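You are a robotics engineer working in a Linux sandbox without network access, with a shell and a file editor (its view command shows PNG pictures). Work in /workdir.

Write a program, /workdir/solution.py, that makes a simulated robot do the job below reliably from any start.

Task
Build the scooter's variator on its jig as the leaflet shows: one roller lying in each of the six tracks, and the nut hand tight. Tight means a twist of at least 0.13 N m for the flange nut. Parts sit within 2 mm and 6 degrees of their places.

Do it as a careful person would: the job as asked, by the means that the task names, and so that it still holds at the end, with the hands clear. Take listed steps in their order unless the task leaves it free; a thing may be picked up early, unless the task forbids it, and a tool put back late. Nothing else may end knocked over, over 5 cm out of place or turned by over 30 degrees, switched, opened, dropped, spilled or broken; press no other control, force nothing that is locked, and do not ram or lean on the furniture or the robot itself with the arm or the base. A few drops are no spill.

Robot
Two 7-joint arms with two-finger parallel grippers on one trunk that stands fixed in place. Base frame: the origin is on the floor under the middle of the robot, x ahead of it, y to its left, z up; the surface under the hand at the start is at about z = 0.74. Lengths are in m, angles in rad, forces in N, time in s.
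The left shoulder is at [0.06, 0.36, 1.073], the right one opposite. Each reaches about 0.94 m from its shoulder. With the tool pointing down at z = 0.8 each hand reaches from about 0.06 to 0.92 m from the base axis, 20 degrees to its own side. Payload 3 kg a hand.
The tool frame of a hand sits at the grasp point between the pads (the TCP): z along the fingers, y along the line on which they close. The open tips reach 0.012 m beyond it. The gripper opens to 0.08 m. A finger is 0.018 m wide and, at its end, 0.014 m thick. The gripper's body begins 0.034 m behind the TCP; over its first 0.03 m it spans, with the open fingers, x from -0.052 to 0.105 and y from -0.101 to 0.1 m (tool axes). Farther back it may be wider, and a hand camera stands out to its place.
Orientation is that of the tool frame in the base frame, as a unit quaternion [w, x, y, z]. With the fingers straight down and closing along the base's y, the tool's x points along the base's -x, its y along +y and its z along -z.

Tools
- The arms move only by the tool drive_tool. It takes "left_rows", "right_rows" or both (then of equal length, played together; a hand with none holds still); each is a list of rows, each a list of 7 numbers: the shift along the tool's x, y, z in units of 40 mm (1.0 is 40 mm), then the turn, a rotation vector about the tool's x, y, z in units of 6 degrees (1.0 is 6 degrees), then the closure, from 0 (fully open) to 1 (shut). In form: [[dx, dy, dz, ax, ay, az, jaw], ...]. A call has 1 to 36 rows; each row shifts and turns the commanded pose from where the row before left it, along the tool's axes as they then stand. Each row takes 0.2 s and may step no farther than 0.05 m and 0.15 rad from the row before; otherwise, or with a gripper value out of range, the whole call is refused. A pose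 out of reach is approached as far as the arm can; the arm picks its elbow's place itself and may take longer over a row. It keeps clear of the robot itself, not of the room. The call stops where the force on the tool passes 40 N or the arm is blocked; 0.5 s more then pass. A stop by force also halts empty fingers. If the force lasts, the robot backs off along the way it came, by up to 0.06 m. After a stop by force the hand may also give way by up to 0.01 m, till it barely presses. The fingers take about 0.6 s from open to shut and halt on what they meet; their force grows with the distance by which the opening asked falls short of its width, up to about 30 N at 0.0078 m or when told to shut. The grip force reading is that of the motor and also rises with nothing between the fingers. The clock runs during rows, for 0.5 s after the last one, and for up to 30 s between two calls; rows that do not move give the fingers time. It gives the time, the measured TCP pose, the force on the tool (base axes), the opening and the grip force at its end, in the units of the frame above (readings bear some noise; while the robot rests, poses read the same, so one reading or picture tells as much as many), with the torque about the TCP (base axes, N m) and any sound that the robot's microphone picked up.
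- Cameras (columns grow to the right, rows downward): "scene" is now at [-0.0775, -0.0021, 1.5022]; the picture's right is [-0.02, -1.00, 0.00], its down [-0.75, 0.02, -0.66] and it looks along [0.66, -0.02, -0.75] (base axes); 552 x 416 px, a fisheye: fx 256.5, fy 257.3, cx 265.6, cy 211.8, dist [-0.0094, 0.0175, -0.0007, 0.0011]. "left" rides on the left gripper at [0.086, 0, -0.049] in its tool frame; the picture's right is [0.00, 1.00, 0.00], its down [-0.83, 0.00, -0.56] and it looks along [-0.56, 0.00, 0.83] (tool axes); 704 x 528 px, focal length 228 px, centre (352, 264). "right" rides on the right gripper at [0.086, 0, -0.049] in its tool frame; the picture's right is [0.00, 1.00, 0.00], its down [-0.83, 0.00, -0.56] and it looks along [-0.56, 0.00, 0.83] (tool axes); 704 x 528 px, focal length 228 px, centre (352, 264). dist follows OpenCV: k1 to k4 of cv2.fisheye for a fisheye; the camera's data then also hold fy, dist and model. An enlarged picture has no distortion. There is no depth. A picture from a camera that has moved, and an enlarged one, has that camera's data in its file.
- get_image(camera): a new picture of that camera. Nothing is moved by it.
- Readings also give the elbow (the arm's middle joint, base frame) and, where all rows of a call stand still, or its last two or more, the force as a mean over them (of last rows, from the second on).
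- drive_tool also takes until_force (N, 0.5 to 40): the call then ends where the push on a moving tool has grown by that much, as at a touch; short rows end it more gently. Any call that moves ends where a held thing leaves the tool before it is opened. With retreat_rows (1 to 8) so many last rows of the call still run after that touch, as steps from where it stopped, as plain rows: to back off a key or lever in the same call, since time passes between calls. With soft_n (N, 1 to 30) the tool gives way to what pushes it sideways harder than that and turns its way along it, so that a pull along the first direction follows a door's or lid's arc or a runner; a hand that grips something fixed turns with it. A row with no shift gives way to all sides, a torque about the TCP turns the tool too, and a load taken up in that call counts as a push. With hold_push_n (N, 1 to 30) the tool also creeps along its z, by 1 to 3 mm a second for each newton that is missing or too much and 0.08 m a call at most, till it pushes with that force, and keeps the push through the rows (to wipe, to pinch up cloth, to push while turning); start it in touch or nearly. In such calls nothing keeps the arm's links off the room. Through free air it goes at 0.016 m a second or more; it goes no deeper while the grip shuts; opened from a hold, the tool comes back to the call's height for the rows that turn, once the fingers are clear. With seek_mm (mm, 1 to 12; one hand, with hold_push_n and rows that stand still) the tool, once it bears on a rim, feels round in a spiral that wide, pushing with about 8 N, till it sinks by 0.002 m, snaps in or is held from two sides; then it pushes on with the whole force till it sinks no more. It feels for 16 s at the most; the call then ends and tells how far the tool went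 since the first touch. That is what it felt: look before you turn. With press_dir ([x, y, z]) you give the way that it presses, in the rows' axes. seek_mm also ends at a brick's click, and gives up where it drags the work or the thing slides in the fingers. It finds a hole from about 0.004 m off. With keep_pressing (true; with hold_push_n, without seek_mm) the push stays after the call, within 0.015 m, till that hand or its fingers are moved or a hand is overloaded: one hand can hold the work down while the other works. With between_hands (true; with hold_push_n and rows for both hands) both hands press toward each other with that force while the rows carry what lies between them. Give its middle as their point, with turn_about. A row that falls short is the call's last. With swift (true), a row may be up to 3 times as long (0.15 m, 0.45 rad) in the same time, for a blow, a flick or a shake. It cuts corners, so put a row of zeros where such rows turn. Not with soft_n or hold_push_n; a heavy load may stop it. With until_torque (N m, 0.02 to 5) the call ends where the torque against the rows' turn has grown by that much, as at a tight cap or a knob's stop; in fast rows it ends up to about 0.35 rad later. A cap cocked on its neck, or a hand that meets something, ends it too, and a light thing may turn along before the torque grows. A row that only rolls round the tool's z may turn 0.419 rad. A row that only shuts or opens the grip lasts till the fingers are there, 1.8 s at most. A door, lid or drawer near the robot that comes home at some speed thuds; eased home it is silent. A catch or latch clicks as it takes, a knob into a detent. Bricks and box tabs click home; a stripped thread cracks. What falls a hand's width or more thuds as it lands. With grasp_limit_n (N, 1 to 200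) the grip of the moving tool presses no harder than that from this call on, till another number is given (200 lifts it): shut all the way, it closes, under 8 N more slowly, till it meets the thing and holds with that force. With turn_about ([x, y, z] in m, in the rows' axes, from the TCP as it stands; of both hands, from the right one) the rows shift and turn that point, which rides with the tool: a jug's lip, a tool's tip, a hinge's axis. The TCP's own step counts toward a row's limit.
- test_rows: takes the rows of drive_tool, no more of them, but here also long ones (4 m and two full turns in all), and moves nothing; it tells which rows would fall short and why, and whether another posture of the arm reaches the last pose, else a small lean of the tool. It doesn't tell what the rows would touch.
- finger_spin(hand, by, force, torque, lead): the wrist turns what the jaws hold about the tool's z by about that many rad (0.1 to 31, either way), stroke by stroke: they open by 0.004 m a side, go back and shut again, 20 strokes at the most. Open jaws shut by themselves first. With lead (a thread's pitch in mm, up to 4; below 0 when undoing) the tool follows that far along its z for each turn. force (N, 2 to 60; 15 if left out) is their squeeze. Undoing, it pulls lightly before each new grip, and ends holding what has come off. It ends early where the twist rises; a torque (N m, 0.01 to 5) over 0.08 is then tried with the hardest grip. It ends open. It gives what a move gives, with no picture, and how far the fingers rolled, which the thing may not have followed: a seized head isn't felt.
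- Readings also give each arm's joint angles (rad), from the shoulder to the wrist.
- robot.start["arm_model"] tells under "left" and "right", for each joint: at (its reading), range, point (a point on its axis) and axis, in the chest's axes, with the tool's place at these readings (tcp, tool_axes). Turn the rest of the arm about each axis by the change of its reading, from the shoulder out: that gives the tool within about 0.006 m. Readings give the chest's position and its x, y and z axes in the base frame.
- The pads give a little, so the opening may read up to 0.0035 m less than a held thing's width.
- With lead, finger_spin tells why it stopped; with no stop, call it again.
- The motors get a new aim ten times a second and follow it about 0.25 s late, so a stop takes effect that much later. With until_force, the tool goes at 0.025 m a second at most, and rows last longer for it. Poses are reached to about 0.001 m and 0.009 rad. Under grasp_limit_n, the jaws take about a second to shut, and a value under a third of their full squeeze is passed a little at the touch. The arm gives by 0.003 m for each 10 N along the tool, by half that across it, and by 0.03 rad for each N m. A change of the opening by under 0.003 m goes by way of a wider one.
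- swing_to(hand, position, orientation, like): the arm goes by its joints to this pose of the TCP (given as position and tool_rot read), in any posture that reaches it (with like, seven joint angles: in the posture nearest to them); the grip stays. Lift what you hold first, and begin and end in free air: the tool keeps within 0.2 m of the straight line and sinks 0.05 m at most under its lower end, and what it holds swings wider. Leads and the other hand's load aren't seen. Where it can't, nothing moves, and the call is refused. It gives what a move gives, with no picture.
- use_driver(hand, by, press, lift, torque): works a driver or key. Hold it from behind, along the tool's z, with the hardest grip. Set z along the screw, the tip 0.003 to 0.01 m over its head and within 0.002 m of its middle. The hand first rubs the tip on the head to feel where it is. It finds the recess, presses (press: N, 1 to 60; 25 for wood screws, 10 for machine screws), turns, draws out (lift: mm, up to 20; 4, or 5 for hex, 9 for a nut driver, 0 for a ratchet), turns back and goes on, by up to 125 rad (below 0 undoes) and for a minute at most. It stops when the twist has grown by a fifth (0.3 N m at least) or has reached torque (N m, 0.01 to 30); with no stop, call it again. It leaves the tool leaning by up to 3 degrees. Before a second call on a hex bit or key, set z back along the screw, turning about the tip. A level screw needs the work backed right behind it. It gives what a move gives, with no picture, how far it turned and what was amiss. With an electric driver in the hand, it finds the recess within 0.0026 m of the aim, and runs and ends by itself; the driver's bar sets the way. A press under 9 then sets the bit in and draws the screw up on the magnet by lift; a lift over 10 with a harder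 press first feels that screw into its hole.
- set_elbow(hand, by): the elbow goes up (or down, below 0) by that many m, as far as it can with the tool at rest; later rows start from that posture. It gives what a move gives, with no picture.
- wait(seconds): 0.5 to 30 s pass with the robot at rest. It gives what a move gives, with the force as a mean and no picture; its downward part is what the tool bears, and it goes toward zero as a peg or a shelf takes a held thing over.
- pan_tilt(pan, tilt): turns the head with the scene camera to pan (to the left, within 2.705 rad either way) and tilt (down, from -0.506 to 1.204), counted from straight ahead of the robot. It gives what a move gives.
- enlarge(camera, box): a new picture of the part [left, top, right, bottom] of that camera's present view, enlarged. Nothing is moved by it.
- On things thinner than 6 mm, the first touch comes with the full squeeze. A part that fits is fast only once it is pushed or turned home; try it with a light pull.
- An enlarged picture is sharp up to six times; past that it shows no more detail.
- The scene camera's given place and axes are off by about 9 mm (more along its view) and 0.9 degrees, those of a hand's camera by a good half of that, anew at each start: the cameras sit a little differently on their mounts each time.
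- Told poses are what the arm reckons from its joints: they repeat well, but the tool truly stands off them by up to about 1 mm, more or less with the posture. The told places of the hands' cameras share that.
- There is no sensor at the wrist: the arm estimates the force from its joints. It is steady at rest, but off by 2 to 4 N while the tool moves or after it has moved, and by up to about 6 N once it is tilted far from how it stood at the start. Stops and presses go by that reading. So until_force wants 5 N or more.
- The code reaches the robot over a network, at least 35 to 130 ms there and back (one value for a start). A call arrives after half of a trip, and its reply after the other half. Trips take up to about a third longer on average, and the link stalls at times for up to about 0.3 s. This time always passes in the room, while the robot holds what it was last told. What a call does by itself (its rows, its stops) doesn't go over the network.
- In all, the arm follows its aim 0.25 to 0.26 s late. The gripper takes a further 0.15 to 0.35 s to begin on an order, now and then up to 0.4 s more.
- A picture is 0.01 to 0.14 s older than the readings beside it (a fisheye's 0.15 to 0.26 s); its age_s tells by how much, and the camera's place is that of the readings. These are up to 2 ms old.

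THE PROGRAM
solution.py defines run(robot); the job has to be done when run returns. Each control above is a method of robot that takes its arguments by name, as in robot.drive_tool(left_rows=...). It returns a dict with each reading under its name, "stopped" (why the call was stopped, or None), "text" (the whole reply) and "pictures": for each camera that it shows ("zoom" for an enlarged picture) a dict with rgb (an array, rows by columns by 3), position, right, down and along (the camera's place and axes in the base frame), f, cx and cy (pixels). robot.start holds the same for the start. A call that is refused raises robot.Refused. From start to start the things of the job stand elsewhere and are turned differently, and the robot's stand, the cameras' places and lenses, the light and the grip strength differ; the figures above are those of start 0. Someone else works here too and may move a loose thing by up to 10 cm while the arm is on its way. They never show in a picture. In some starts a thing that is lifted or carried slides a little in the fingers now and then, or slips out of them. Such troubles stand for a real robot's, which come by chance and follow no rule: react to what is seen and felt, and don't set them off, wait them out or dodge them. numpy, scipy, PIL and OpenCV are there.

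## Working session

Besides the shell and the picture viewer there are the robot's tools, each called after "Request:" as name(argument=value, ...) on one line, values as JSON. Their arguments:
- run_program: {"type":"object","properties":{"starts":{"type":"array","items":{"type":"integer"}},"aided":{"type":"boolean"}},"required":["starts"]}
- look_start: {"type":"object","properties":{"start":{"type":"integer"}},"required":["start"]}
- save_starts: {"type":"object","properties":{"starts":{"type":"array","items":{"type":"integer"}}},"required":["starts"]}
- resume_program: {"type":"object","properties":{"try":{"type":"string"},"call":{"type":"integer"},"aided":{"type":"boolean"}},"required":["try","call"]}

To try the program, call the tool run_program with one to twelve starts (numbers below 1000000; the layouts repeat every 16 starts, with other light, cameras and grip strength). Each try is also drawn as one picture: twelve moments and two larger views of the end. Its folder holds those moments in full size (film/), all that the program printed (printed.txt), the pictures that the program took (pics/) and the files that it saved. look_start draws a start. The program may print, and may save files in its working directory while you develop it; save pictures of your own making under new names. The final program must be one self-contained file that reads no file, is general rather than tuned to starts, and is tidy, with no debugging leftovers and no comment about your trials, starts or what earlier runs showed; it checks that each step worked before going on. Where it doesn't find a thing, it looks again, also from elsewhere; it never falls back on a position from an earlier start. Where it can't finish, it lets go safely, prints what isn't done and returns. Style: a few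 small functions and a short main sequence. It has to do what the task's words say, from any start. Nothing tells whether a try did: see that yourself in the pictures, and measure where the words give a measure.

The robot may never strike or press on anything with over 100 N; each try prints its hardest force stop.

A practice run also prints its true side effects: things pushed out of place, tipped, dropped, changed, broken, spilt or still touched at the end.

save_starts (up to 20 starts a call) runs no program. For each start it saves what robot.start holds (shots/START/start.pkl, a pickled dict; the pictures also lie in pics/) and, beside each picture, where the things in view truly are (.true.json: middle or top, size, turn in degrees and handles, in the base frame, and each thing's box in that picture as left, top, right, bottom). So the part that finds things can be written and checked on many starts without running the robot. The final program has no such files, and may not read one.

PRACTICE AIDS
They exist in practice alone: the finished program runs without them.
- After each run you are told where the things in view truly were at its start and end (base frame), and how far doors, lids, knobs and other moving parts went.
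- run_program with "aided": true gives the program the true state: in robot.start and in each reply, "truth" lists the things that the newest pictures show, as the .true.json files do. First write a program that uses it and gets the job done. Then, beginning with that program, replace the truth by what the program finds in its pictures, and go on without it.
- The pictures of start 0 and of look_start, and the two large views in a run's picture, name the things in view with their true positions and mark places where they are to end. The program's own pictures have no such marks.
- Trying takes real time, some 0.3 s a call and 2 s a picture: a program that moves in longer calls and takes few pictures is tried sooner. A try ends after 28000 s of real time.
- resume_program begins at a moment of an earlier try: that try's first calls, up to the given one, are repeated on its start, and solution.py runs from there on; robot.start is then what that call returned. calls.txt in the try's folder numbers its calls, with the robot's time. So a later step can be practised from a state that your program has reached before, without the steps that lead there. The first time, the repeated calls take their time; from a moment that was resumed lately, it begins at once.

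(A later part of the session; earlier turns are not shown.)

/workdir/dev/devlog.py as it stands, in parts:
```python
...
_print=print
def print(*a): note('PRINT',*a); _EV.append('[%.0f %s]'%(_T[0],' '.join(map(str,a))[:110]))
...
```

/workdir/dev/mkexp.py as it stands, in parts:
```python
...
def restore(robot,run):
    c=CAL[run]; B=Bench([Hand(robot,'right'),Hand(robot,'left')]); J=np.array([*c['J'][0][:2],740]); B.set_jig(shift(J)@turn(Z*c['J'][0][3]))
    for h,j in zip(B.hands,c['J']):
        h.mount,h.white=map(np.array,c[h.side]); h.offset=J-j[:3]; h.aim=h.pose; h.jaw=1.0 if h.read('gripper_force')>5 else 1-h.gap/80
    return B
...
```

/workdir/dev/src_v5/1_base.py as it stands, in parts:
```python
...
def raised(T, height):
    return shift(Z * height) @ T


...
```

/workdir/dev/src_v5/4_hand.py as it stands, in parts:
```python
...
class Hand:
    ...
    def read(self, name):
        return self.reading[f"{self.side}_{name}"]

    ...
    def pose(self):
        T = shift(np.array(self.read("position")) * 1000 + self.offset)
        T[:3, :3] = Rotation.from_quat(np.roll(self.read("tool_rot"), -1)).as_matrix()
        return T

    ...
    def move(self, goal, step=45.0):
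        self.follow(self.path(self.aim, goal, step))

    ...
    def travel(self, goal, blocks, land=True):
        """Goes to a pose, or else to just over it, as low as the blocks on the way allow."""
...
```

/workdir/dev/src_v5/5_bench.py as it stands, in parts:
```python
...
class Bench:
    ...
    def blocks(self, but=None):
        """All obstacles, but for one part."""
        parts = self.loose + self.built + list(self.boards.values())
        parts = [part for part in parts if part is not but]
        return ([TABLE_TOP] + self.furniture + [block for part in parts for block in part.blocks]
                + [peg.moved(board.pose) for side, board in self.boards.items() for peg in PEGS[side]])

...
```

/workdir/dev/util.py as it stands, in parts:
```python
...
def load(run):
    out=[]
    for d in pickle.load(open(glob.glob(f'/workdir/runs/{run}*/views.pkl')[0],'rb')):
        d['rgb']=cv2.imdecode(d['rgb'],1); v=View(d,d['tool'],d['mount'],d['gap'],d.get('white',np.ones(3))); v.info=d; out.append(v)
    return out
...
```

```bash
cd /workdir && cat src/7_job.py src/8_main.py
```

```text
# ------------------------------------------------------------------- looking

def go(bench, hand, goal, **options):
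    """Takes a hand to a pose, with the other one out of the way."""
    for other in bench.hands:
        if other is not hand:
            park(bench, other)
    hand.travel(goal, bench.blocks(), **options)


def park(bench, hand):
    if norm((hand.aim - hand.home)[:3, 3]) > 20:
        hand.travel(hand.home, bench.blocks())


def find_jig(bench, hand):
    for x, y in itertools.product((600, 480), (-100, 100, -300)):
        go(bench, hand, shift((x, y, 1050)) @ attitude(0))
        view = hand.look(np.array([x + 100, y, TABLE]), 500)
        for pixel in itertools.islice(view.patches(RED, 190, 0.15, lambda points: points[..., 0] < 1200), 3):
            point = view.on_level(pixel, TABLE + 14) - Z * 14
            guesses = [shift(point) @ turn(Z * yaw) for yaw in range(-60, 61, 5)]
            score, T = locate(hand.look(point, 150), JIG, guesses, 50, (9, 9, 9, 1, 1, 4))
            if score > 0.6:
                return shift(T[:3, 3] * (1, 1, 0) + Z * TABLE) @ turn(Z * bearing(T[:3, 0]))
    raise Mishap("the jig is not to be seen")


def calibrate(bench, hand):
    """Finds how a hand's camera sits from views of the jig; gives the jig's pose as that hand has it."""
    point, slack = apply(bench.jig, Z * 40), (9, 9, 9, 2, 2, 2)
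    views, seen = [], []
    for yaw, tip, distance in ((-170, 25, 220), (-110, 0, 200), (-50, 15, 260), (90, 10, 200), (30, -20, 200),
                               (0, 0, 200)):
        go(bench, hand, hand.facing(point, distance, bearing(point - hand.shoulder) + hand.sign * yaw, tip), land=False)
        view = hand.look(point - Z * 20, 105)
        _, T = locate(view, JIG, [bench.jig @ turn(Z * a) for a in (-2, 0, 2)], 25, slack)
        score, T = refine(view, JIG, T, slack)
        if score > 0.6:
            views.append(view)
            seen.append(T)
    if len(views) < 4:
        raise Mishap(f"the {hand.side} camera does not see the jig well")
    hand.white = np.percentile(views[-1].colours(apply(seen[-1], LABEL)), 75, axis=0)
    hand.mount, jig, _ = fit_mount(views, seen, bench.jig)
    return jig


def scan(bench, hand, y, tip=0.0):
    """Looks anew at a strip of the table, y to the left of the jig."""
    point = apply(bench.jig, (-40, y, 0))
    hand.set_gap(80, move=False)
    go(bench, hand, hand.facing(point, 320, 0, tip), land=False)
    if 200 < abs(y) < 350:
        bench.find_board(hand.look(apply(bench.jig, (-75, 275 * hand.sign, 0)), 220), hand.sign)
    bench.forget(point, 75, Y)
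    for x in (-140, 10):
        bench.find_parts(hand.look(apply(bench.jig, (x, y, 0)), 125))


def survey(bench):
    """Finds the jig, sets both hands by it, and finds the parts."""
    bench.set_jig(find_jig(bench, bench.hands[0]))
    for hand in bench.hands:
        jig = calibrate(bench, hand)
        if hand is bench.hands[0]:
            bench.set_jig(raised(jig, TABLE - jig[2, 3]))
        hand.aim = shift((bench.jig - jig)[:3, 3]) @ hand.aim
        hand.offset = hand.offset + (bench.jig - jig)[:3, 3]
        for y in (225, 75, 375, 525):
            scan(bench, hand, y * hand.sign)


def find(bench, shape):
    """The loose parts of a shape; looks for one, from other places too, if none is known."""
    last = bench.last_place[1] - bench.jig[1, 3]
    strips = sorted(range(-525, 526, 150), key=lambda y: abs(y - last))
    for y, tip in [(last, 10)] + [(y, 20) for y in strips] + [(y * 6 / 7, -10) for y in strips] + [(None, None)]:
        parts = [part for part in bench.loose if part.shape is shape]
        if parts:
            return [part for part in parts if bench.on_work(part.middle)] or parts
        if y is not None:
            scan(bench, bench.hands[int(y > 0)], y, tip)
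    raise Mishap(f"no {shape.name} is to be seen")


def inspect(bench, hand, part, pose):
    """A part as a hand sees it from a pose close by, or from above if the view from there is blocked."""
    if bench.on_work(part.middle):
        return part
    sight = np.linspace(part.corners, (pose @ hand.mount)[:3, 3], 40)[3:]
    hidden = np.any([block.distance(sight).min(axis=0) < 1 for block in bench.blocks(part)], axis=0)
    go(bench, hand, hand.above(part.middle) if hidden.mean() > 0.2 else pose, land=False)
    bench.forget(part.middle, part.shape.radius + 3)
    bench.last_place = part.middle
    for radius in (part.shape.radius + 25, 130):
        bench.find_parts(hand.look(part.middle, radius))
        near = [other for other in bench.loose if other.shape is part.shape and norm(other.middle - part.middle) < 15]
        if near:
            return near[0]
    return None


def regard(hand):
    """Corrects the pose of the part in a hand by a picture."""
    shape, held = hand.load.shape, hand.load.pose
    view = hand.look(apply(hand.pose, hand.load.middle), 1.3 * max(shape.radius, shape.height / 2) + 6)
    guesses = [view.tool @ held @ turn(Z * a) for a in ((0, -15, 15, 30) if shape is NUT else (0,))]
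    score, T = locate(view, shape, guesses, 5, (2, 2, 2, 3, 3, 3))
    if score > 0.35:
        seen = Part(shape, inv(view.tool) @ T)
        ray = seen.middle - hand.mount[:3, 3]
        doubt = (seen.middle - hand.load.middle)[0] * (shape is ROLLER)  # the fingers hide its distance
        hand.load = Part(shape, shift(-doubt * ray / ray[0]) @ seen.pose)
    return score > 0.35


def view_work(bench, hand, from_above=False):
    """A picture of the work, from the robot's side or from above."""
    point = apply(bench.jig, Z * 72)
    pose = hand.above(point) if from_above else hand.facing(point, 160, bearing(point - hand.shoulder))
    go(bench, hand, pose, land=False)
    view = hand.look(point, 52)
    bench.refit(view)
    return view


def check_work(bench, hand, shape):
    """Looks which parts of a shape sit in their places; tells whether they are more than before."""
    before = bench.missing(shape)
    hand.set_gap(45, move=False)
    view = view_work(bench, hand, from_above=shape is ROLLER)
    bench.forget(bench.jig[:3, 3], 43)
    if shape is ROLLER:
        for seat in bench.seats(shape):
            bench.check_track(view, seat)
    else:
        for seat in bench.free_seats(shape):
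            bench.check_seat(view, shape, seat)
    if shape is PLATE:
        bench.refit(view)
    if shape in (ROLLER, BUSH, WASHER, NUT) and bench.missing(shape) >= before:
        bench.find_stray(view, shape)
    return bench.missing(shape) < before


# ------------------------------------------------------------------ handling

NUDGES = np.vstack([np.zeros(3)] + [polar(radius, first + np.array([0, 180, 90, 270]))
                                    for radius, first in ((1.0, 0), (1.5, 45), (2.2, 0))])


def pick(bench, plan):
    hand, shape, tool = plan.hand, plan.part.shape, plan.start @ plan.grip.tool
    up = unit(Z - tool[:3, 1] * tool[2, 1])
    flat = shape.height < 3 and apply(plan.grip.tool, FINGER)[:, 2].min() > 0
    hand.set_gap(plan.grip.width + OPENING, move=False)
    go(bench, hand, shift(35 * up) @ tool)
    bench.forget(plan.part.middle, shape.radius + 3)
    if hand.feel(raised(tool, -2 * flat), 5) > 2.5 + 2 * flat:
        raise Mishap(f"something is in the way of the fingers at the {shape.name}")
    hand.set_gap(0)
    if not 0.65 * plan.grip.width < hand.gap < plan.grip.width + 4.5:
        hand.set_gap(plan.grip.width + OPENING)
        raise Mishap(f"the fingers missed the {shape.name}")
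    hand.load = Part(shape, shift((inv(hand.pose) @ tool)[:3, 3] * (1, 0, 1)) @ inv(plan.grip.tool))
    hand.move(shift(20 * up) @ hand.aim, 8)


def let_go(hand, wider=OPENING):
    hand.load = None
    hand.set_gap(hand.gap + wider)
    hand.play(hand.path(hand.aim, raised(hand.aim, 45), 20))
    hand.aim = hand.pose if hand.misses(hand.aim) else hand.aim


def carry(bench, hand, pose):
    """Brings the part in a hand to a pose, and looks how it is held; tells whether it was seen."""
    go(bench, hand, pose @ inv(hand.load.pose))
    return regard(hand)


def lower(hand, goal, short, seek=False):
    """Lowers the part in a hand till it is less than some way short of a pose, trying a little to
    each side where it is caught. Gives the shift by which it went down."""
    for nudge in apply(turn(Z * (bearing(hand.aim[:3, 1]) - 90)), NUDGES[:5] if seek else NUDGES):
        tool = shift(nudge) @ goal @ inv(hand.load.pose)
        hand.move(raised(tool, max(hand.aim[2, 3] - tool[2, 3], 0)))
        if hand.feel(tool) > short and seek:
            hand.press([hand.aim] * 2, 10, seek_mm=2.5)
        if hand.pose[2, 3] - tool[2, 3] < short:
            return nudge
        hand.move(raised(hand.aim, hand.pose[2, 3] + 4 - hand.aim[2, 3]), 8)
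        regard(hand)
    raise Mishap(f"the {hand.load.shape.name} does not go down")


def set_down(bench, hand, pose):
    """Sets the part in a hand on the table."""
    shape = hand.load.shape
    carry(bench, hand, raised(pose, 25))
    hand.feel(raised(pose, -1) @ inv(hand.load.pose))
    let_go(hand)
    bench.sightings.append(bench.settled(shape, pose))


def put_away(bench, hand):
    """Sets the part in a hand on a free spot, as nearly at rest as the grip allows."""
    shape, spot = hand.load.shape, free_spot(bench, hand.load) + Z * 8
    places = [(min(tilt, abs(tilt - 90) + 20 if len(shape.rests) > 1 else 180) / 3, shape.resting(spot, tilt, yaw))
              for tilt in range(0, 181, 15) for yaw in range(0, 360, 30)]
    _, poses = best_holds(hand, shape, [Grip(inv(hand.load.pose), hand.gap, 0)], places, bench.blocks())
    set_down(bench, hand, raised(poses[0], -8))


def shove(bench, part, goals):
    """Looks closely at a part that seems hemmed in and, if it is, pushes it into the open."""
    hand = bench.hands[int(part.middle[1] > 0)]
    hand.set_gap(60, move=False)
    part = inspect(bench, hand, part, hand.above(part.middle))
    if not part or choose(bench, [part], goals):
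        return
    cost, hand, tool, way = plan_shove(bench, part)
    if cost == np.inf:
        raise Mishap(f"there is no way to take hold of the {part.shape.name}")
    hand.set_gap(0, move=False)
    go(bench, hand, raised(tool, 30))
    bench.forget(part.middle, 1)
    bench.last_place = part.middle + way
    if hand.feel(tool) > 4:
        raise Mishap(f"something is in the way of the fingers at the {part.shape.name}")
    hand.play(hand.path(tool, shift(way) @ tool, 3), until_force=25)
    hand.move(shift(Z * 40 - 3 * unit(way)) @ hand.aim, 15)


def fetch(bench, shape, goals):
    """Picks up a part so that it can be brought to a goal, by way of the table if need be."""
    for _ in range(7):
        parts = find(bench, shape)
        plan = choose(bench, parts, goals)
        if not plan:
            shove(bench, parts[0], goals)
            continue
        plan.hand.set_gap(plan.grip.width + OPENING, move=False)
        part = inspect(bench, plan.hand, plan.part, plan.start @ plan.grip.tool @ shift(-Z * 60))
        holds = pick_plans(bench, [plan.hand], part) if part else []
        if part and plan.stopover:
            plan = complete(bench, holds + pinch_plans(bench, [plan.hand], part), [(0, plan.goal)])
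            if plan:
                pick(bench, plan)
                set_down(bench, plan.hand, plan.goal)
        elif plan := complete(bench, holds, goals):
            pick(bench, plan)
            return plan
    raise Mishap(f"the {shape.name} could not be brought into a good grip")


def turn_sheave(bench, angle):
    """Turns the sheave on the shaft by one of its pins, or by the bush on it."""
    sheave, = bench.fitted(SHEAVE)
    arc = [sheave.pose @ turn(Z * a) for a in np.linspace(0, angle, int(abs(angle) / 6) + 3)]
    blocks = [TABLE_TOP] + bench.furniture + sheave.blocks[:3] + sum((p.blocks for p in bench.fitted(PLATE)), [])
    options = []
    for hand, seat in itertools.product(bench.hands, ON_SHEAVE[BUSH]):
        shape, knob = (PIN, seat[:3, 3] * (1, 1, 0)) if bench.is_free(BUSH, sheave.pose @ seat) else (BUSH, seat[:3, 3])
        grips = [grip._replace(tool=T @ grip.tool) for grip in GRIPS[shape] for T in PIN.likenesses]
        tools = np.array([shift(apply(T, knob)) for T in arc])[:, None] @ np.array([grip.tool for grip in grips])
        costs = hold_costs(hand, tools[[0, len(arc) // 2, -1]], grips[0].width, blocks).max(axis=0)
        costs += [grip.cost + (hand is not bench.hands[0]) for grip in grips] + bench.whim(len(grips))
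        options.append((costs.min(), hand, list(tools[:, costs.argmin()]), grips[0].width))
    cost, hand, tools, width = min(options, key=lambda option: option[0])
    if cost == np.inf:
        raise Mishap("no pin of the sheave is within reach")
    hand.set_gap(width + OPENING, move=False)
    go(bench, hand, raised(tools[0], 25))
    if hand.feel(tools[0]) > 2:
        raise Mishap("something is in the way of the fingers at the sheave")
    hand.set_gap(width - 3.5)
    hand.follow(tools[1:])
    let_go(hand)
    bench.move_built(sheave, arc[-1], ROTOR)
    view_work(bench, hand, from_above=True)


# ------------------------------------------------------------------ building

def bring_seat_near(bench, shape):
    """Turns the sheave while all its free seats are much harder to reach than they could be."""
    grips = [grip for grip in GRIPS[shape] if (grip.width == 13 if shape is ROLLER else grip.cost < 0.4)]
    for _ in range(3):
        sheave, angles = bench.fitted(SHEAVE)[0], np.arange(-180, 180, 15)
        first, *others = [inv(sheave.pose) @ seat for seat in bench.free_seats(shape)]
        costs = []
        for T in [sheave.pose @ turn(Z * a) for a in angles]:
            blocks = [block for part in bench.built if part is not sheave for block in part.blocks[:2]
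                      if part.shape not in ON_SHEAVE] + Part(SHEAVE, T).blocks + bench.furniture
            costs.append(min(best_holds(hand, shape, grips, releases(shape, T @ first), blocks)[0].min()
                             for hand in bench.hands))
        here = [0] + [bearing(apply(seat, shape.middle)) - bearing(apply(first, shape.middle)) for seat in others]
        if not np.interp(here, angles, np.minimum(costs, 99), period=360).min() > min(costs) + 3:
            return
        turns = wrap(angles[np.array(costs) < min(costs) + 1.2, None] - here).ravel()
        turn_sheave(bench, np.clip(min(turns, key=abs), -60, 60))


def square_sheave(bench):
    """Turns the sheave, and the plate with it, as the leaflet shows them."""
    for _ in range(3):
        error = wrap(SHEAVE_YAW - bearing((inv(bench.jig) @ bench.fitted(PLATE)[0].pose)[:3, 0]), 120)
        if abs(error) < 2:
            return
        turn_sheave(bench, error)


def lay_roller(bench, plan):
    """Lowers a roller into its track, and lets go only once it is between the track's walls."""
    hand, over = plan.hand, inv(bench.fitted(SHEAVE)[0].pose) @ plan.goal
    carry(bench, hand, raised(plan.goal, 22))
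    if norm(hand.load.middle - apply(inv(plan.grip.tool), ROLLER.middle)) > 2.5:
        raise Mishap("the roller has shifted in the fingers")
    slant, trim = Z + 0.15 * unit(plan.goal[:3, 0] * (1, 1, 0)), 0.0
    for side in (0, 0, 0.7, -0.7) * 2 + (1.3, -1.3):
        bench.refit(hand.look(apply(bench.jig, Z * 72), 52))
        tool = bench.fitted(SHEAVE)[0].pose @ over @ shift(Z * (side - trim)) @ plan.grip.tool
        hand.move(shift(14 * slant) @ tool)
        if hand.feel(tool, 2.5) < 1.3:
            return let_go(hand, 4)
        trim += 0.5 * ((hand.pose - tool)[:3, 3] @ plan.goal[:3, 2] - trim)
        hand.move(shift(22 * slant) @ tool, 15)
    raise Mishap("the roller does not go into its track")


def plug_bush(bench, plan):
    """Slides a bush onto its pin, and then, taking the pin along, into the plate's hole."""
    hand, goal = plan.hand, plan.goal
    holes = apply(bench.fitted(PLATE)[0].pose, PINS)
    hole = holes[norm(holes - goal[:3, 3], axis=1).argmin()]
    if not carry(bench, hand, raised(goal, 17.5)):
        raise Mishap("the guide bush has shifted in the fingers")
    nudge = lower(hand, raised(goal, 7), 2.5)
    lower(hand, placed(goal, (*(hole + nudge)[:2], goal[2, 3] - 2)), 2.8, seek=True)
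    let_go(hand)


def slide_on_shaft(bench, plan):
    hand, goal = plan.hand, plan.goal
    if not carry(bench, hand, raised(goal, TABLE + SHAFT_TIP + 4.5 - goal[2, 3])):
        raise Mishap(f"the {hand.load.shape.name} has shifted in the fingers")
    lower(hand, goal, 2.5)
    let_go(hand)


def build_in(bench, shape):
    """Brings one part of a shape into its place."""
    if bench.setbacks and check_work(bench, bench.hands[0], shape):
        return
    if shape in ON_SHEAVE and not any(bench.on_work(part.middle) for part in bench.loose):
        bring_seat_near(bench, shape)
    if shape is WASHER:
        square_sheave(bench)
    plan = fetch(bench, shape, [place for seat in bench.free_seats(shape) for place in releases(shape, seat)])
    {ROLLER: lay_roller, BUSH: plug_bush}.get(shape, slide_on_shaft)(bench, plan)
    if not check_work(bench, plan.hand, shape):
        raise Mishap(f"the {shape.name} does not sit in its place")


def see_nut(bench, hand):
    """The height and the yaw of the nut on the shaft, corrected by a picture."""
    nut, = bench.fitted(NUT)
    view = bench.screened(hand.look(nut.middle, 26), NUT)
    guesses = [raised(T, z) for T in spun(nut.pose, 60, 20) for z in (0, -2.5, 2.5)]
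    score, T = max((refine(view, NUT, T, (0.3, 0.3, 2, 1, 1, 10)) for T in guesses), key=lambda fit: fit[0])
    T = T if score > 0.35 else nut.pose
    return T[2, 3] - TABLE, bearing(T[:3, 0])


def plan_strokes(bench):
    """The hand, the grip, and the range of the nut's yaw (from, to) through which they can best turn it."""
    yaws, nut = np.arange(0, 720, 10), bench.fitted(NUT)[0]
    grips = [grip for grip in GRIPS[NUT] if grip.width == 19 and grip.cost < 3]
    poses = np.array([bench.on_shaft(NUT_SEAT, yaw) for yaw in yaws])
    options = []
    for hand in bench.hands:
        costs = hold_costs(hand, poses[:, None] @ np.array([grip.tool for grip in grips]), 21, bench.blocks(nut))
        for span, first in itertools.product((6, 7, 13, 19), range(36)):
            worst = costs[first:first + span + 1].max(axis=0) + [grip.cost for grip in grips]
            options.append((worst.min() + 30 / span, hand, grips[worst.argmin()], yaws[first + span], yaws[first]))
    cost, *best = min(options, key=lambda option: option[0])
    if cost == np.inf:
        raise Mishap("the nut is out of reach")
    return best


def tighten(bench):
    """Turns the nut down, stroke by stroke, till it resists enough to force the jaws apart."""
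    hand, grip, most, least = plan_strokes(bench)

    def tools(height, start, end, step, pitch=0.0):
        return [bench.on_shaft(height + pitch * (yaw - start) / 360, yaw) @ grip.tool
                for yaw in np.linspace(start, end, int(abs(end - start) / step) + 2)]

    hand.set_gap(28, move=False)
    go(bench, hand, bench.on_shaft(SEATS[NUT] + 20, most - 30) @ grip.tool)
    yaw = most - 30
    for stroke in range(70):
        last = yaw
        if stroke % 3 == 0:
            height, yaw = see_nut(bench, hand)
        yaw = most - (most - yaw) % 60
        hand.set_gap(28, move=False)
        hand.play([hand.aim] + tools(height if stroke else SEATS[NUT] + 20, last, yaw, 24), 0.6, swift=True)
        if not stroke and hand.feel(bench.on_shaft(height, yaw) @ grip.tool) > 3:
            raise Mishap("something is in the way of the fingers at the nut")
        hand.set_gap(0)
        gap = hand.gap
        while yaw > least:
            end = max(least, yaw - (25 if height < NUT_SEAT + 1.5 else 360))
            stop = hand.play(tools(height - 0.7 * (height > 98), yaw, end, 14, 1.5), until_torque=0.45, swift=True)
            reached = end + wrap(bearing((hand.pose @ inv(grip.tool))[:3, 0]) - end)
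            height, yaw = height - 1.5 * (yaw - reached) / 360, reached if stop else end
            if hand.gap > gap + 0.6 and height < NUT_SEAT + 1.5:
                return let_go(hand)
            if stop:
                break
        bench.move_built(bench.fitted(NUT)[0], bench.on_shaft(height, yaw))
    raise Mishap("the nut does not get tight")


# ------------------------------------------------------------------- the job

def clear_hands(bench):
    """Sets down what the hands hold, and gets them clear of the table."""
    for hand in bench.hands:
        hand.aim = hand.pose
        if hand.tangled:
            hand.untangle()
        if hand.load:
            put_away(bench, hand)
        elif hand.pose[2, 3] < TABLE + 160:
            bench.last_place = hand.pose[:3, 3]
            let_go(hand)


def recover(bench):
    """Clears the hands after a mishap, and looks at the table where it happened."""
    clear_hands(bench)
    if bench.jig is not None and (bench.built or bench.sightings):
        y = bench.last_place[1] - bench.jig[1, 3]
        scan(bench, bench.hands[int(y > 0)], y, 10)


def persist(bench, step, *arguments):
    """Does a step, and tries it again after a mishap."""
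    for bench.setbacks in range(min(8, bench.patience)):
        try:
            if bench.setbacks:
                recover(bench)
            return step(bench, *arguments)
        except Mishap as mishap:
            bench.patience -= 1
            print(f"Setback: {mishap}.")
    raise Mishap("too many setbacks")


def run(robot):
    bench = Bench([Hand(robot, "right"), Hand(robot, "left")])
    try:
        persist(bench, survey)
        for shape in ORDER:
            while bench.missing(shape):
                persist(bench, build_in, shape)
        persist(bench, tighten)
    except Mishap:
        missing = [f"{shape.name} ({bench.missing(shape)})" for shape in ORDER if bench.missing(shape)]
        print(f"Not done: the nut is not tight; parts not built in: {', '.join(missing) or 'none'}.")
    for step in [clear_hands] + [functools.partial(park, hand=hand) for hand in bench.hands]:
        with contextlib.suppress(Mishap):
            step(bench)
```

```bash
cd /workdir && cat dev/mk.sh dev/devlog.py dev/mkexp.py dev/x8.py dev/ed.py; ls dev runs | head -120
```

```text
#!/bin/bash
cd /workdir; cat src/[1-8]_*.py dev/devlog.py "$@" > solution.py; python3 -m py_compile solution.py; date

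# ---- dev logging
import pickle, time, sys, traceback
np.set_printoptions(precision=2,suppress=True,linewidth=200)
_LOG=[]; _TXT=[]; _T=[0.0]; _CALL=[0]; _EV=[]
def _fmt(a): return '%.2f'%a if isinstance(a,(float,np.floating)) else str(a)
def note(*a): _TXT.append('%6.1f c%-4d '%(_T[0],_CALL[0])+' '.join(map(_fmt,a)))
def _pose(T): return '%s ax%s yaw %.1f'%(T[:3,3],T[:3,2],bearing(T[:3,0]))
_look=Hand.look
def _logged(self,point,radius):
    v=_look(self,point,radius)
    _LOG.append(dict(rgb=cv2.imencode('.png',v.rgb)[1],f=v.focal,cx=v.centre[0]+.5,cy=v.centre[1]+.5,tool=v.tool,mount=self.mount,white=self.white,gap=v.gap,side=self.side,point=np.array(point),time=self.reading['time'],fits=[],by=sys._getframe(1).f_code.co_name))
    v.index=len(_LOG)-1; note('  look',v.index,self.side,_LOG[-1]['by'],np.array(point),radius)
    return v
Hand.look=_logged
_play=Hand.play
def _played(self,poses,trust=0.0,**o):
    n=len(self.rows(poses,3 if o.get('swift') else 1)); r='RAISED'
    try:
        r=_play(self,poses,trust,**o); return r
    finally:
        _T[0]=self.reading['time']
        f=sys._getframe(1); who=[]
        while len(who)<3 and f: who+=[f.f_code.co_name] if f.f_code.co_name not in ('follow','_w','go') else []; f=f.f_back
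        extra=[l for l in self.reading['text'].split('\n') if 'sound' in l.lower() or 'microphone' in l.lower() or 'heard' in l.lower()]
        note('   ',self.side[0],'<'.join(who),n,self.pose[:3,3].round(1),'err',(self.pose-poses[-1])[:3,3],'%.1f'%norm(turn_vector(self.pose@inv(poses[-1]))),'gap %.1f'%self.gap,'F',np.round(self.read('wrist_force'),1),'Mz %.2f'%self.read('wrist_torque')[2],'st %.2f'%self.strain(self.pose),'q',*np.degrees(self.read('joint angles')).round().astype(int)[[2,4,5,6]],'m%.0f'%self.posture(self.pose)[3],('STOP '+r) if r else '',extra or '')
_call=Hand.call
def _called(self,control,**k):
    _CALL[0]+=1; return _call(self,control,**k)
Hand.call=_called
Hand.play=_played
def _wrap(name,after):
    f=globals()[name]
    def _w(*a,**k):
        t=time.process_time(); r=f(*a,**k); after(sys._getframe(1).f_code.co_name,a,r,time.process_time()-t); return r
    globals()[name]=_w
def _fit(by,a,r,t):
    f=sys._getframe(2); chain=[]
    while f and len(chain)<3: chain+=[f.f_code.co_name] if f.f_code.co_name not in ('_w','<listcomp>','<genexpr>') else []; f=f.f_back
    if chain[0] in ('recognise','locate') or (chain[0]=='see_nut' and r[0]<.45): return
    note('  fit',chain[0],a[0].index,a[1].name,r[0],_pose(r[1])); _LOG[a[0].index]['fits'].append((a[1].name,r[0],r[1]))
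_wrap('locate',_fit); _wrap('refine',_fit)
_regard=regard
def regard(hand):
    b=hand.load; r=_regard(hand); a=hand.load
    note('  held',r,a.middle,'change',a.middle-b.middle,turn_vector(a.pose@inv(b.pose))); return r
_wrap('check_work',lambda by,a,r,t:note('CHECK',a[2].name,r,'missing',a[0].missing(a[2]),[((p.middle-a[0].jig[:3,3]).round(1).tolist(),round(float(p.score),2)) for p in a[0].fitted(a[2])],'strays',[(p.shape.name,p.middle.round(1).tolist()) for p in a[0].loose if a[0].on_work(p.middle)]))
_wrap('see_nut',lambda by,a,r,t:note('NUT',*r))
_wrap('lower',lambda by,a,r,t:(note('LOWERED',r),r.any() and _EV.append('nudge-'+a[0].load.shape.name.split()[-1])))
_wrap('bring_seat_near',lambda by,a,r,t:note('bring cpu',t))
_wrap('fit_mount',lambda by,a,r,t:note('mount',(inv(LENS)@r[0])[:3,3],turn_vector(inv(LENS)@r[0]),'jig',_pose(r[1]),r[2]))
_wrap('scan',lambda by,a,r,t:note('scan',a[2],'cpu',t,[(p.shape.name.split()[-1],round(float(p.score),2),*p.middle.round().astype(int).tolist()) for p in a[0].loose if abs(p.middle[1]-a[0].jig[1,3]-a[2])<90]))
_wrap('inspect',lambda by,a,r,t:note('inspect',*((r.shape.name,r.score,_pose(r.pose),'moved',r.middle-a[2].middle) if r else ('NOT FOUND',))))
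def _lean(T): return 'lean %.0f tip %.0f'%(angle_between(T[:3,2],-Z),np.degrees(np.arcsin(T[2,0])))
_pick=pick
def pick(bench,p):
    note('PICK',p.part.shape.name,p.hand.side,'cost',p.cost,'w',p.grip.width,_lean(p.start@p.grip.tool),'->',_lean(p.goal@p.grip.tool),'goal',_pose(p.goal),'held',apply(inv(p.grip.tool),p.part.shape.middle),'gz %.1f'%(apply(p.goal,p.part.shape.middle)[2]-TABLE)); _pick(bench,p)
_wrap('choose',lambda by,a,r,t:(note('CHOOSE cpu',t,r and (r.hand.side,round(r.cost,1),r.part.middle,r.stopover)),r and r.stopover and _EV.append('stage-'+r.part.shape.name.split()[-1])))
_wrap('plan_shove',lambda by,a,r,t:(note('SHOVE',t,r[0],r[3],r[1] and _lean(r[2])),_EV.append('shove')))
_wrap('turn_sheave',lambda by,a,r,t:(note('TURNED',a[1],'now',bearing(a[0].fitted(SHEAVE)[0].pose[:3,0])),_EV.append('turn')))
_print=print
def print(*a): note('PRINT',*a); _EV.append('[%.0f %s]'%(_T[0],' '.join(map(str,a))[:110]))
_run=run
def run(robot):
    t0=time.time()
    try: (body if 'body' in globals() else _run)(robot)
    except Exception: note(traceback.format_exc()); _EV.append(traceback.format_exc()[-400:])
    finally:
        pickle.dump(_LOG,open('views.pkl','wb')); open('log.txt','w').write('\n'.join(_TXT)+'\n')
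        _print('sim %.0f real %.0f cpu %.0f'%(_T[0],time.time()-t0,time.process_time()),*_EV)
import sys,re; sys.path.insert(0,'/workdir/dev')
from util import *
out={}
for run in sys.argv[2:]:
    V=load(run); L=open(glob.glob(f'/workdir/runs/{run}/log.txt')[0]).read()
    J=[np.array(m[0].split()+[m[1]],float) for m in re.findall(r'mount .* jig \[(.*?)\] ax.*yaw (\S+)',L)]
    d={}
    for side in ('right','left'):
        v=[v for v in V if v.info['side']==side][-1]; d[side]=(v.info['mount'].tolist(),np.array(v.white,float).tolist())
    d['J']=[j.tolist() for j in J]; out[run]=d
open('/tmp/cal.py','w').write('CAL=%r\n'%out+'''
def restore(robot,run):
    c=CAL[run]; B=Bench([Hand(robot,'right'),Hand(robot,'left')]); J=np.array([*c['J'][0][:2],740]); B.set_jig(shift(J)@turn(Z*c['J'][0][3]))
    for h,j in zip(B.hands,c['J']):
        h.mount,h.white=map(np.array,c[h.side]); h.offset=J-j[:3]; h.aim=h.pose; h.jaw=1.0 if h.read('gripper_force')>5 else 1-h.gap/80
    return B
''')
import os; os.system('bash /workdir/dev/mk.sh /tmp/cal.py '+sys.argv[1])
def body(robot):
    run='028_start101' if robot.start['time']<200 else '028_start106'
    B=restore(robot,run); h=B.hands[0]
    B.built=[Part(SHIM,B.on_shaft(47,0)),Part(SLEEVE,B.on_shaft(49,0)),Part(SHEAVE,B.on_shaft(49.2,62))]
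    h.set_gap(45,move=False); view_work(B,h,True)
    scan(B,h,-225); scan(B,h,-75)
    global find
    old=find
    def find(b,shape):
        for k in range(2):
            near=[p for p in b.loose if p.shape is ROLLER and 15<apply(inv(b.jig),p.middle)[0] and -260<apply(inv(b.jig),p.middle)[1]<-90]
            if near: return near
            scan(b,h,-190,10)
        return old(b,shape)
    persist(B,build_in,ROLLER)
def sub(f,a,b):
    f='/workdir/src/'+f if not f.startswith('/') else f
    s=open(f).read(); assert s.count(a)==1,(f,s.count(a),a); open(f,'w').write(s.replace(a,b))
def cut(f,a,b,new):
    f='/workdir/src/'+f if not f.startswith('/') else f
    s=open(f).read(); i=s.index(a); j=s.index(b,i) if b else len(s); open(f,'w').write(s[:i]+new+s[j:])
dev:
X0.pkl
ba.py
devlog.py
dimfit.py
dims.py
e1.py
e2.py
e3.py
e4.py
e5.py
e6.py
e7.py
e8.py
ed.py
exp_common.py
geo.py
lib0.py
mk.sh
mkexp.py
mont.py
mount0.pkl
show.py
src_v1
src_v2
src_v3
src_v4
src_v5
t_drag.py
t_drag2.py
t_drag3.py
t_find.py
t_held.py
t_jig.py
t_lay.py
t_map.py
t_plan.py
t_rel.py
t_seat.py
topview.py
truth.py
util.py
x1.py
x2.py
x3.py
x4.py
x5.py
x6.py
x7.py
x8.py

runs:
002_start1
003_start0
004_start0
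005_start0
006_start0
007_start0
008_start0
009_start0
010_start0
011_start0
012_start0
013_start0
014_start0
015_start16
015_start20
015_start25
015_start29
016_start17
016_start18
016_start19
016_start21
016_start22
016_start23
016_start24
016_start26
016_start27
016_start28
016_start30
016_start31
017_start0
017_start15
017_start2
017_start7
018_start32
018_start39
018_start40
018_start41
018_start44
018_start47
019_start32
020_start32
021_start47
022_start39
023_start32
024_start47
025_start39
026_start39
027_start39
028_start100
028_start101
028_start102
028_start103
028_start104
028_start106
028_start107
028_start111
028_start96
028_start97
028_start98
028_start99
029_start101
030_start101
031_start101
032_start101
033_start101
034_start101
035_start106
036_start112
```

```bash
cd /workdir && for s in 113 115 121; do echo == $s; grep -E " q " runs/036_start$s/log.txt | awk '{for(i=1;i<=NF;i++) if($i=="q"){q=$(i+1)}; if (q>55||q<-45) print}' | cut -c1-200 | awk 'NR%6==1' | head -14; done; sed -n 370,378p runs/036_start113/calls.txt | cut -c1-150
```

```text
== 113
 486.2 c290      r travel<view_work<check_work 37 [692.3 -31.7 912. ] err [0.38 0.34 0.85] 0.3 gap 44.6 F [-0.7 -1.5  1. ] Mz 0.05 st 0.26 q -120 -60 54 -136 m-165  
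 502.9 c298      r travel<carry<lay_roller 15 [742.7 -29.6 880.5] err [ -8.65 -26.89  29.91] 2.5 gap 11.8 F [-1.  -0.4  1. ] Mz 0.01 st 0.00 q -90 -103 89 -91 m-113  
1107.8 c625      r travel<pick<pick 7 [ 616.4 -445.1  791.5] err [ 0.    0.52 -0.07] 0.3 gap 22.6 F [2.5 0.7 1.5] Mz 0.36 st 0.17 q -115 -45 50 -82 m-138  
1119.2 c631      r untangle<clear_hands<recover 5 [618.3  32.9 966.7] err [-0.2 -1.3  0.2] 0.0 gap 14.9 F [-0.9  0.  -0.6] Mz -0.06 st 0.28 q -88 -116 105 -64 m-69  
1950.1 c1028     r travel<pick<pick 5 [566.4 180.8 791.1] err [-0.14 -0.03 -0.66] 0.2 gap 26.4 F [-1.1 -0.4 -1.2] Mz 0.01 st 0.00 q 144 31 47 -127 m-105  
1960.7 c1035     r feel<lower<slide_on_shaft 3 [761.9  -9.3 855.8] err [ 0.09 -0.04  1.  ] 0.3 gap 18.3 F [0.3 0.6 2.2] Mz 0.12 st 0.20 q 142 33 54 -153 m-134 STOP stopped in row 3 (right hand): the f
1978.3 c1043     r feel<tighten<persist 5 [764.2  -9.8 856.4] err [-0.33  0.05  0.23] 0.3 gap 28.2 F [-1.4  0.1  1. ] Mz 0.21 st 0.70 q 135 45 71 -95 m-81  
1993.6 c1049     r tighten<persist<run 10 [764.3  -9.9 854.2] err [-0.23 -0.05 -0.56] 0.1 gap 28.2 F [-1.6  0.4  0.1] Mz 0.04 st 0.72 q 136 43 72 -118 m-104  
2008.9 c1056     r tighten<persist<run 10 [764.2 -10.4 852.3] err [-0.33 -0.55 -0.99] 0.2 gap 28.2 F [-1.1  0.6  0.8] Mz 0.01 st 0.72 q 135 44 72 -118 m-104  
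2024.5 c1063     r tighten<persist<run 10 [763.9  -9.3 851. ] err [-0.63  0.55 -1.22] 0.2 gap 28.2 F [-0.2 -0.1 -0.1] Mz 0.07 st 0.71 q 135 45 71 -116 m-102  
2039.5 c1069     r tighten<persist<run 10 [764.8  -9.5 850.4] err [ 0.27  0.35 -0.32] 0.1 gap 28.2 F [-1.4 -0.3  1.4] Mz 0.00 st 0.72 q 135 45 71 -118 m-103  
2056.5 c1076     r tighten<persist<run 10 [764.7 -10.2 848.7] err [ 0.17 -0.35 -1.02] 0.4 gap 28.2 F [-1.5  0.1  0.4] Mz -0.04 st 0.71 q 133 47 72 -119 m-104  
2063.8 c1082     r tighten<persist<run 3 [764.7  -9.9 848.4] err [ 0.17 -0.05 -0.79] 0.4 gap 18.3 F [-1.4  1.   2.1] Mz 0.09 st 0.73 q 123 57 76 5 m22  
2072.6 c1088     r tighten<persist<run 3 [764.5  -9.  847.5] err [-0.03  0.85 -1.35] 0.4 gap 18.3 F [2.5 3.2 0.5] Mz -0.08 st 0.74 q 131 50 73 -94 m-78  
== 115
 470.6 c215      r travel<park<inspect 21 [ 399.6 -479.7 1000.8] err [-0.4   0.3   0.78] 0.3 gap 19.3 F [0.1 0.  1. ] Mz -0.06 st 0.70 q -48 -35 59 8 m-19  
 576.5 c262      l move<pick<pick 4 [688.4 -11.7 782.2] err [ 0.87 -0.16  0.16] 0.3 gap 12.0 F [1.5 0.2 0.9] Mz 0.06 st 0.00 q 138 44 57 10 m31  
 593.1 c270      l travel<view_work<check_work 29 [749.5   8.4 909.5] err [ 0.1  -0.26  0.53] 0.2 gap 45.1 F [-0.6  0.1  0. ] Mz 0.11 st 0.29 q 143 33 49 -185 m-167  
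 617.2 c278      r turn_sheave<bring_seat_near<build_in 2 [800.3 -41.3 833.7] err [-14.93   2.28  -0.39] 0.1 gap 5.6 F [0.  1.6 0.6] Mz 0.09 st 0.04 q -87 -115 77 -126 m-145  
 944.1 c334      l travel<inspect<fetch 23 [659.4 -81.5 816. ] err [-0.77 -0.06  0.51] 0.2 gap 22.5 F [-0.9 -0.5 -1.2] Mz 0.10 st 0.06 q 135 43 63 -83 m-63  
1063.4 c354      l travel<inspect<fetch 15 [ 700.5 -106.6  821.1] err [ 0.05  0.26 -1.12] 0.2 gap 19.6 F [-1.3  1.3 -1.2] Mz 0.17 st 0.00 q 131 58 48 -18 m9  
1196.1 c372      l let_go<clear_hands<recover 4 [ 680.1 -131.8  832.5] err [-0.3 -0.5 -0.8] 0.1 gap 26.6 F [-0.6  1.4 -2.5] Mz -0.03 st 0.19 q 137 61 58 -58 m-41  
== 121
370 623.1 s drive_tool
371 628.1 s drive_tool
372 628.2 s enlarge
373 628.8 s enlarge
374 637.1 s drive_tool
375 637.9 s drive_tool
376 638.0 s enlarge
377 649.7 s drive_tool
378 651.5 s drive_tool
```

```bash
cd /workdir && python3 - <<'E'
import pickle,glob,numpy as np
f=glob.glob('shots/*/start.pkl')[0]
s=pickle.load(open(f,'rb'))
for k,v in s['arm_model']['right'].items():
    print(k,v)
E
```

```text
at [0.02147, -0.06824, -0.00541, 2.02545, -0.00297, 1.18281, 0.01414]
range [[-2.86234, 2.86234], [-1.72788, 1.72788], [-2.86234, 2.86234], [0.10472, 3.03687], [-2.86234, 2.86234], [-0.57596, 3.12414], [-3.64774, 2.07694]]
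point [[0.06, -0.36, 0.0], [0.06, -0.36, 0.0], [0.0385, -0.3605, 0.3153], [0.1207, -0.3591, 0.3209], [0.5075, -0.3529, 0.2526], [0.5075, -0.3529, 0.2526], [0.5956, -0.3516, 0.1457]]
axis [[0.0, 0.0, 1.0], [-0.0215, 0.9998, 0.0], [-0.0682, -0.0015, 0.9977], [-0.0161, 0.9999, 0.0004], [0.9262, 0.015, -0.3769], [-0.0172, 0.9999, -0.0024], [0.0017, -0.0023, -1.0]]
slides [False, False, False, False, False, False, False]
tcp [0.5958, -0.3519, 0.0457]
tool_axes [[-1.0, -0.003, -0.0017], [-0.003, 1.0, -0.0023], [0.0017, -0.0023, -1.0]]
```

```bash
cd /workdir && grep -E " r .* q " runs/036_start113/log.txt | awk '{for(i=1;i<=NF;i++) if($i=="q"){print $2,$4,$6,$7,$8,$(i+1),$(i+2),$(i+3),$(i+4)}}' | sed -n '40,175p' | awk 'NR%2==1' | cut -c1-110
```

```text
c147 move<lay_roller<build_in [753.4 -3.5 842.1] 17 -35 51 -105
c149 move<lay_roller<build_in [754.5 -4.1 849.8] 17 -35 52 -105
c152 feel<lay_roller<build_in [751.8 -3.2 837.7] 17 -35 50 -104
c155 move<lay_roller<build_in [753.9 -3.1 842.2] 17 -35 52 -105
c157 move<lay_roller<build_in [754.9 -3.3 849.8] 17 -34 52 -105
c160 feel<set_down<put_away [619.4 54.7 761.2] 10 -11 41 -18
c162 let_go<set_down<put_away [618.7 54.4 806. 11 -10 44 -18
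c168 travel<view_work<check_work [692.3 -32.4 911.4] 29 -30 40 -150
c172 travel<pick<pick [616.4 55.5 796.7] 4 -6 42 -19
c174 set_gap<pick<pick [617. 55.3 761.5] 4 -6 40 -19
c176 travel<carry<lay_roller [751.9 -3.2 850.3] 13 -30 50 -107
c180 feel<lay_roller<build_in [752.4 -3.3 837.8] 12 -30 49 -106
c183 move<lay_roller<build_in [753.9 -3.9 842.5] 13 -30 50 -107
c185 move<lay_roller<build_in [754.1 -3.7 849.9] 13 -30 51 -107
c188 feel<lay_roller<build_in [752.4 -3.2 837.4] 12 -30 50 -106
c191 move<lay_roller<build_in [753.9 -3.2 842. 13 -30 50 -107
c193 move<lay_roller<build_in [755.1 -3.9 849.7] 13 -30 51 -107
c196 feel<lay_roller<build_in [752.6 -3.3 837.6] 13 -30 49 -106
c199 move<lay_roller<build_in [753.6 -3.7 842.2] 13 -30 50 -106
c201 move<lay_roller<build_in [754.7 -4.1 850.2] 13 -30 51 -106
c204 feel<lay_roller<build_in [752.2 -3.2 837.6] 13 -30 50 -106
c207 move<lay_roller<build_in [753.8 -3.4 841.9] 13 -30 50 -107
c209 move<lay_roller<build_in [755. -3.8 850.4] 13 -30 51 -107
c212 feel<lay_roller<build_in [752.2 -3.7 837.9] 13 -30 50 -106
c215 move<lay_roller<build_in [753.9 -2.8 841.9] 13 -30 50 -106
c217 move<lay_roller<build_in [755.1 -3.4 850.4] 13 -30 51 -107
c220 feel<set_down<put_away [602.9 53.1 761.1] 6 -7 38 -18
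c222 let_go<set_down<put_away [603. 53.4 805.8] 7 -7 42 -18
c229 travel<view_work<check_work [692.3 -32.4 910.5] 1 -5 36 -165
c233 travel<pick<pick [603.3 53.6 796.2] -21 23 43 -35
c235 set_gap<pick<pick [603.4 53.7 761.4] -19 23 41 -36
c237 travel<carry<lay_roller [751.4 -2.4 850. -12 -4 47 -118
c241 feel<lay_roller<build_in [752.3 -3.5 837.5] -12 -5 45 -118
c244 move<lay_roller<build_in [753.3 -3.8 842.4] -12 -5 46 -118
c246 move<lay_roller<build_in [754.9 -4.3 849.9] -11 -5 47 -118
c249 feel<lay_roller<build_in [752.3 -3. 837.3] -11 -5 45 -117
c252 move<lay_roller<build_in [753.6 -3.8 842.3] -11 -5 46 -118
c254 move<lay_roller<build_in [755. -4.4 849.8] -11 -6 47 -118
c257 feel<lay_roller<build_in [752.5 -3.1 837.6] -10 -6 46 -117
c260 move<lay_roller<build_in [753.4 -3.3 842.5] -10 -6 46 -117
c262 move<lay_roller<build_in [754.5 -3.9 849.6] -10 -6 47 -117
c265 feel<lay_roller<build_in [752.8 -3.5 837.7] -10 -7 46 -117
c268 move<lay_roller<build_in [754.1 -2.8 842. -10 -7 46 -117
c270 move<lay_roller<build_in [755.3 -3.6 849. -9 -7 47 -117
c273 feel<lay_roller<build_in [751.7 -3.6 838. -9 -8 46 -117
c276 move<lay_roller<build_in [753.9 -3.2 840.9] -9 -8 46 -117
c278 move<lay_roller<build_in [755.1 -3.9 849.8] -8 -8 47 -117
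c281 feel<set_down<put_away [629.4 59.1 761.2] -20 23 45 -5
c283 let_go<set_down<put_away [629.4 59.5 806.5] -21 22 48 -5
c290 travel<view_work<check_work [692.3 -31.7 912. -120 -60 54 -136
c294 travel<pick<pick [ 651.7 -299.2 -131 -50 46 -92
c296 set_gap<pick<pick [ 651.7 -299.4 -135 -53 43 -90
c298 travel<carry<lay_roller [742.7 -29.6 880.5] -90 -103 89 -91
c300 untangle<clear_hands<recover [742.9 -31.9 914.5] -91 -98 90 -91
c304 feel<set_down<put_away [571.1 -46. 761.7] 10 -15 28 11
c306 let_go<set_down<put_away [570.5 -45.7 806.5] 11 -13 32 10
c312 travel<view_work<check_work [692.6 -32.3 911.7] 34 -34 42 -148
c371 travel<scan<recover [673.5 -40.8 973.5] 38 -20 76 38
c378 travel<inspect<fetch [569.9 55.6 821.8] 30 -29 44 87
c381 feel<pick<pick [569.5 55. 761.6] 26 -32 38 86
c383 move<pick<pick [568.8 53.7 782. 27 -31 39 86
c388 move<lay_roller<build_in [753.6 -3.3 841.5] 44 -61 61 -96
c390 move<lay_roller<build_in [755.2 -4.1 850.7] 44 -61 62 -97
c393 feel<lay_roller<build_in [752.6 -3.2 837.7] 43 -61 61 -96
c396 move<lay_roller<build_in [753. -4.3 842.7] 43 -61 61 -96
c398 move<lay_roller<build_in [754.5 -4.9 850. 43 -60 61 -97
c401 feel<lay_roller<build_in [752.4 -3.3 837.8] 43 -60 60 -96
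c404 move<lay_roller<build_in [753.6 -3.6 842.5] 43 -60 61 -96
```

```bash
cd /workdir && cat > dev/x9.py <<'E'
def body(robot):
    B=restore(robot,'036_start113'); h=B.hands[0]
    def show(w): _print(w,'t %.1f'%h.reading['time'],h.pose[:3,3].round(),np.degrees(h.read('joint angles')).round(),np.round(h.read('elbow'),3))
    show('start')
    h.move(raised(h.aim,60)); show('up')
    try:
        h.reading=robot.set_elbow(hand='right',by=0.3); show('elbow'); _print(h.reading['text'][:400])
    except robot.Refused as e: _print('refused',e)
    h.aim=h.pose
    h.travel(h.home,B.blocks()); show('home')
    try:
        h.reading=robot.set_elbow(hand='right',by=0.3); show('elbow'); _print(h.reading['text'][:200])
    except robot.Refused as e: _print('refused',e)
    h.aim=h.pose
    like=list(robot.start['right_joint angles']); like=[0,0,0,2.0,0,1.2,0]
    try:
        h.reading=robot.swing_to(hand='right',position=list(h.read('position')),orientation=list(h.read('tool_rot')),like=like); show('swing'); _print(h.reading['text'][:200])
    except robot.Refused as e: _print('refused',e)
E
python3 dev/mkexp.py dev/x9.py 036_start113
```

```text
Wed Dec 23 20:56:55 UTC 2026
```

Request:
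resume_program(try="036_start113", call=290)

```text
start 113: the program ran to its end; ended at 500 s after 6 calls; force stops 0; side effects: none; picture: runs/037_start113/film.png
truly, at the start (base frame, m): dark shim middle [0.63, 0.365, 0.763], turned -90.0 degrees; steel sleeve middle [0.733, 0.404, 0.766], turned 103.0 degrees; sliding sheave middle [0.73, 0.335, 0.772], turned -90.0 degrees; ramp plate middle [0.726, 0.2, 0.771], turned -90.0 degrees; bright washer middle [0.63, 0.235, 0.763], turned -90.0 degrees; roller weight middle [0.644, -0.29, 0.76], turned 129.0 degrees; roller weight middle [0.72, -0.257, 0.76], turned 50.0 degrees; roller weight middle [0.617, -0.44, 0.746], turned 150.0 degrees; roller weight middle [0.579, -0.274, 0.746], turned -98.0 degrees; roller weight middle [0.571, -0.29, 0.746], turned -118.0 degrees; roller weight middle [0.807, -0.167, 0.748], turned 134.0 degrees; guide bush middle [0.628, 0.002, 0.747], turned -99.0 degrees; guide bush middle [0.692, -0.171, 0.759], turned -84.0 degrees; guide bush middle [0.638, -0.051, 0.747], turned 93.0 degrees; flange nut middle [0.57, 0.18, 0.747], turned -168.0 degrees; roller board middle [0.69, -0.285, 0.749], turned -90.0 degrees
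truly, at the end (base frame, m): dark shim middle [0.765, -0.01, 0.788], turned 93.0 degrees; steel sleeve middle [0.765, -0.01, 0.803], turned -149.0 degrees; sliding sheave middle [0.766, -0.01, 0.808], turned 152.0 degrees; ramp plate middle [0.726, 0.2, 0.771], turned -90.0 degrees; bright washer middle [0.63, 0.235, 0.763], turned -90.0 degrees; roller weight middle [0.644, -0.29, 0.76], turned 129.0 degrees; roller weight middle [0.643, 0.067, 0.748], turned 30.0 degrees; roller weight middle [0.617, -0.44, 0.746], turned 150.0 degrees; roller weight middle [0.579, -0.274, 0.746], turned -98.0 degrees; roller weight middle [0.571, -0.29, 0.746], turned -118.0 degrees; roller weight middle [0.807, -0.167, 0.748], turned 134.0 degrees; guide bush middle [0.628, 0.002, 0.747], turned -99.0 degrees; guide bush middle [0.692, -0.171, 0.759], turned -84.0 degrees; guide bush middle [0.638, -0.051, 0.747], turned 93.0 degrees; flange nut middle [0.57, 0.18, 0.747], turned -168.0 degrees; roller board middle [0.69, -0.285, 0.749], turned -90.0 degrees
start t 486.2 [692. -32. 912.] [ 161.  -53. -120.   94.  -60.   54. -136.] [ 0.35 -0.38  1.23]
up t 487.4 [692. -32. 972.] [ 159.  -50. -116.   93.  -57.   59. -138.] [ 0.33 -0.39  1.25]
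elbow t 488.5 [692. -32. 972.] [ 163.  -44. -124.   94.  -48.   55. -142.] [ 0.32 -0.37  1.27]
time: 488.5
left_position: [0.4001, 0.4793, 1.0]
left_tool_rot: [0.001, 0.0, 1.0, 0.001]
left_wrist_force: [2.1, -1.8, -2.3]
left_wrist_torque: [0.2, 0.24, 0.08]
left_width: 0.08
left_gripper_force: 0.1
left_joint angles: [0.29, -0.593, -0.646, 2.738, -0.429, 0.941, -0.003]
left_elbow: [-0.0431, 0.4421, 1.372]
right_position: [0.6919, -0.0318, 0.9714]
right_tool_rot: [-0.013, 0.985, 0.141, 0.104]

home t 497.3 [ 400. -480.  999.] [ 25. -38. -45. 156. -32.  56.   5.] [-0.05 -0.48  1.36]
elbow t 498.6 [ 400. -480.  999.] [  6. -30. -26. 158. -16.  51.  -7.] [-0.03 -0.41  1.38]
time: 498.6
left_position: [0.4002, 0.4794, 1.0]
left_tool_rot: [0.001, 0.0, 1.0, 0.001]
left_wrist_force: [1.5, 0.5, -1.7]
left_wrist_torque: [-0.04, 0.11, 0.08]
left_width: 0.08
left_gripper_force: 
swing t 499.8 [ 400. -480.  999.] [ 21. -36. -42. 157. -28.  55.   2.] [-0.05 -0.46  1.36]
time: 499.8
left_position: [0.4002, 0.4791, 1.0]
left_tool_rot: [0.001, 0.0, 1.0, 0.001]
left_wrist_force: [-1.5, -0.7, -0.5]
left_wrist_torque: [0.09, -0.17, 0.02]
left_width: 0.08
left_gripper_force
sim 497 real 13 cpu 1
```

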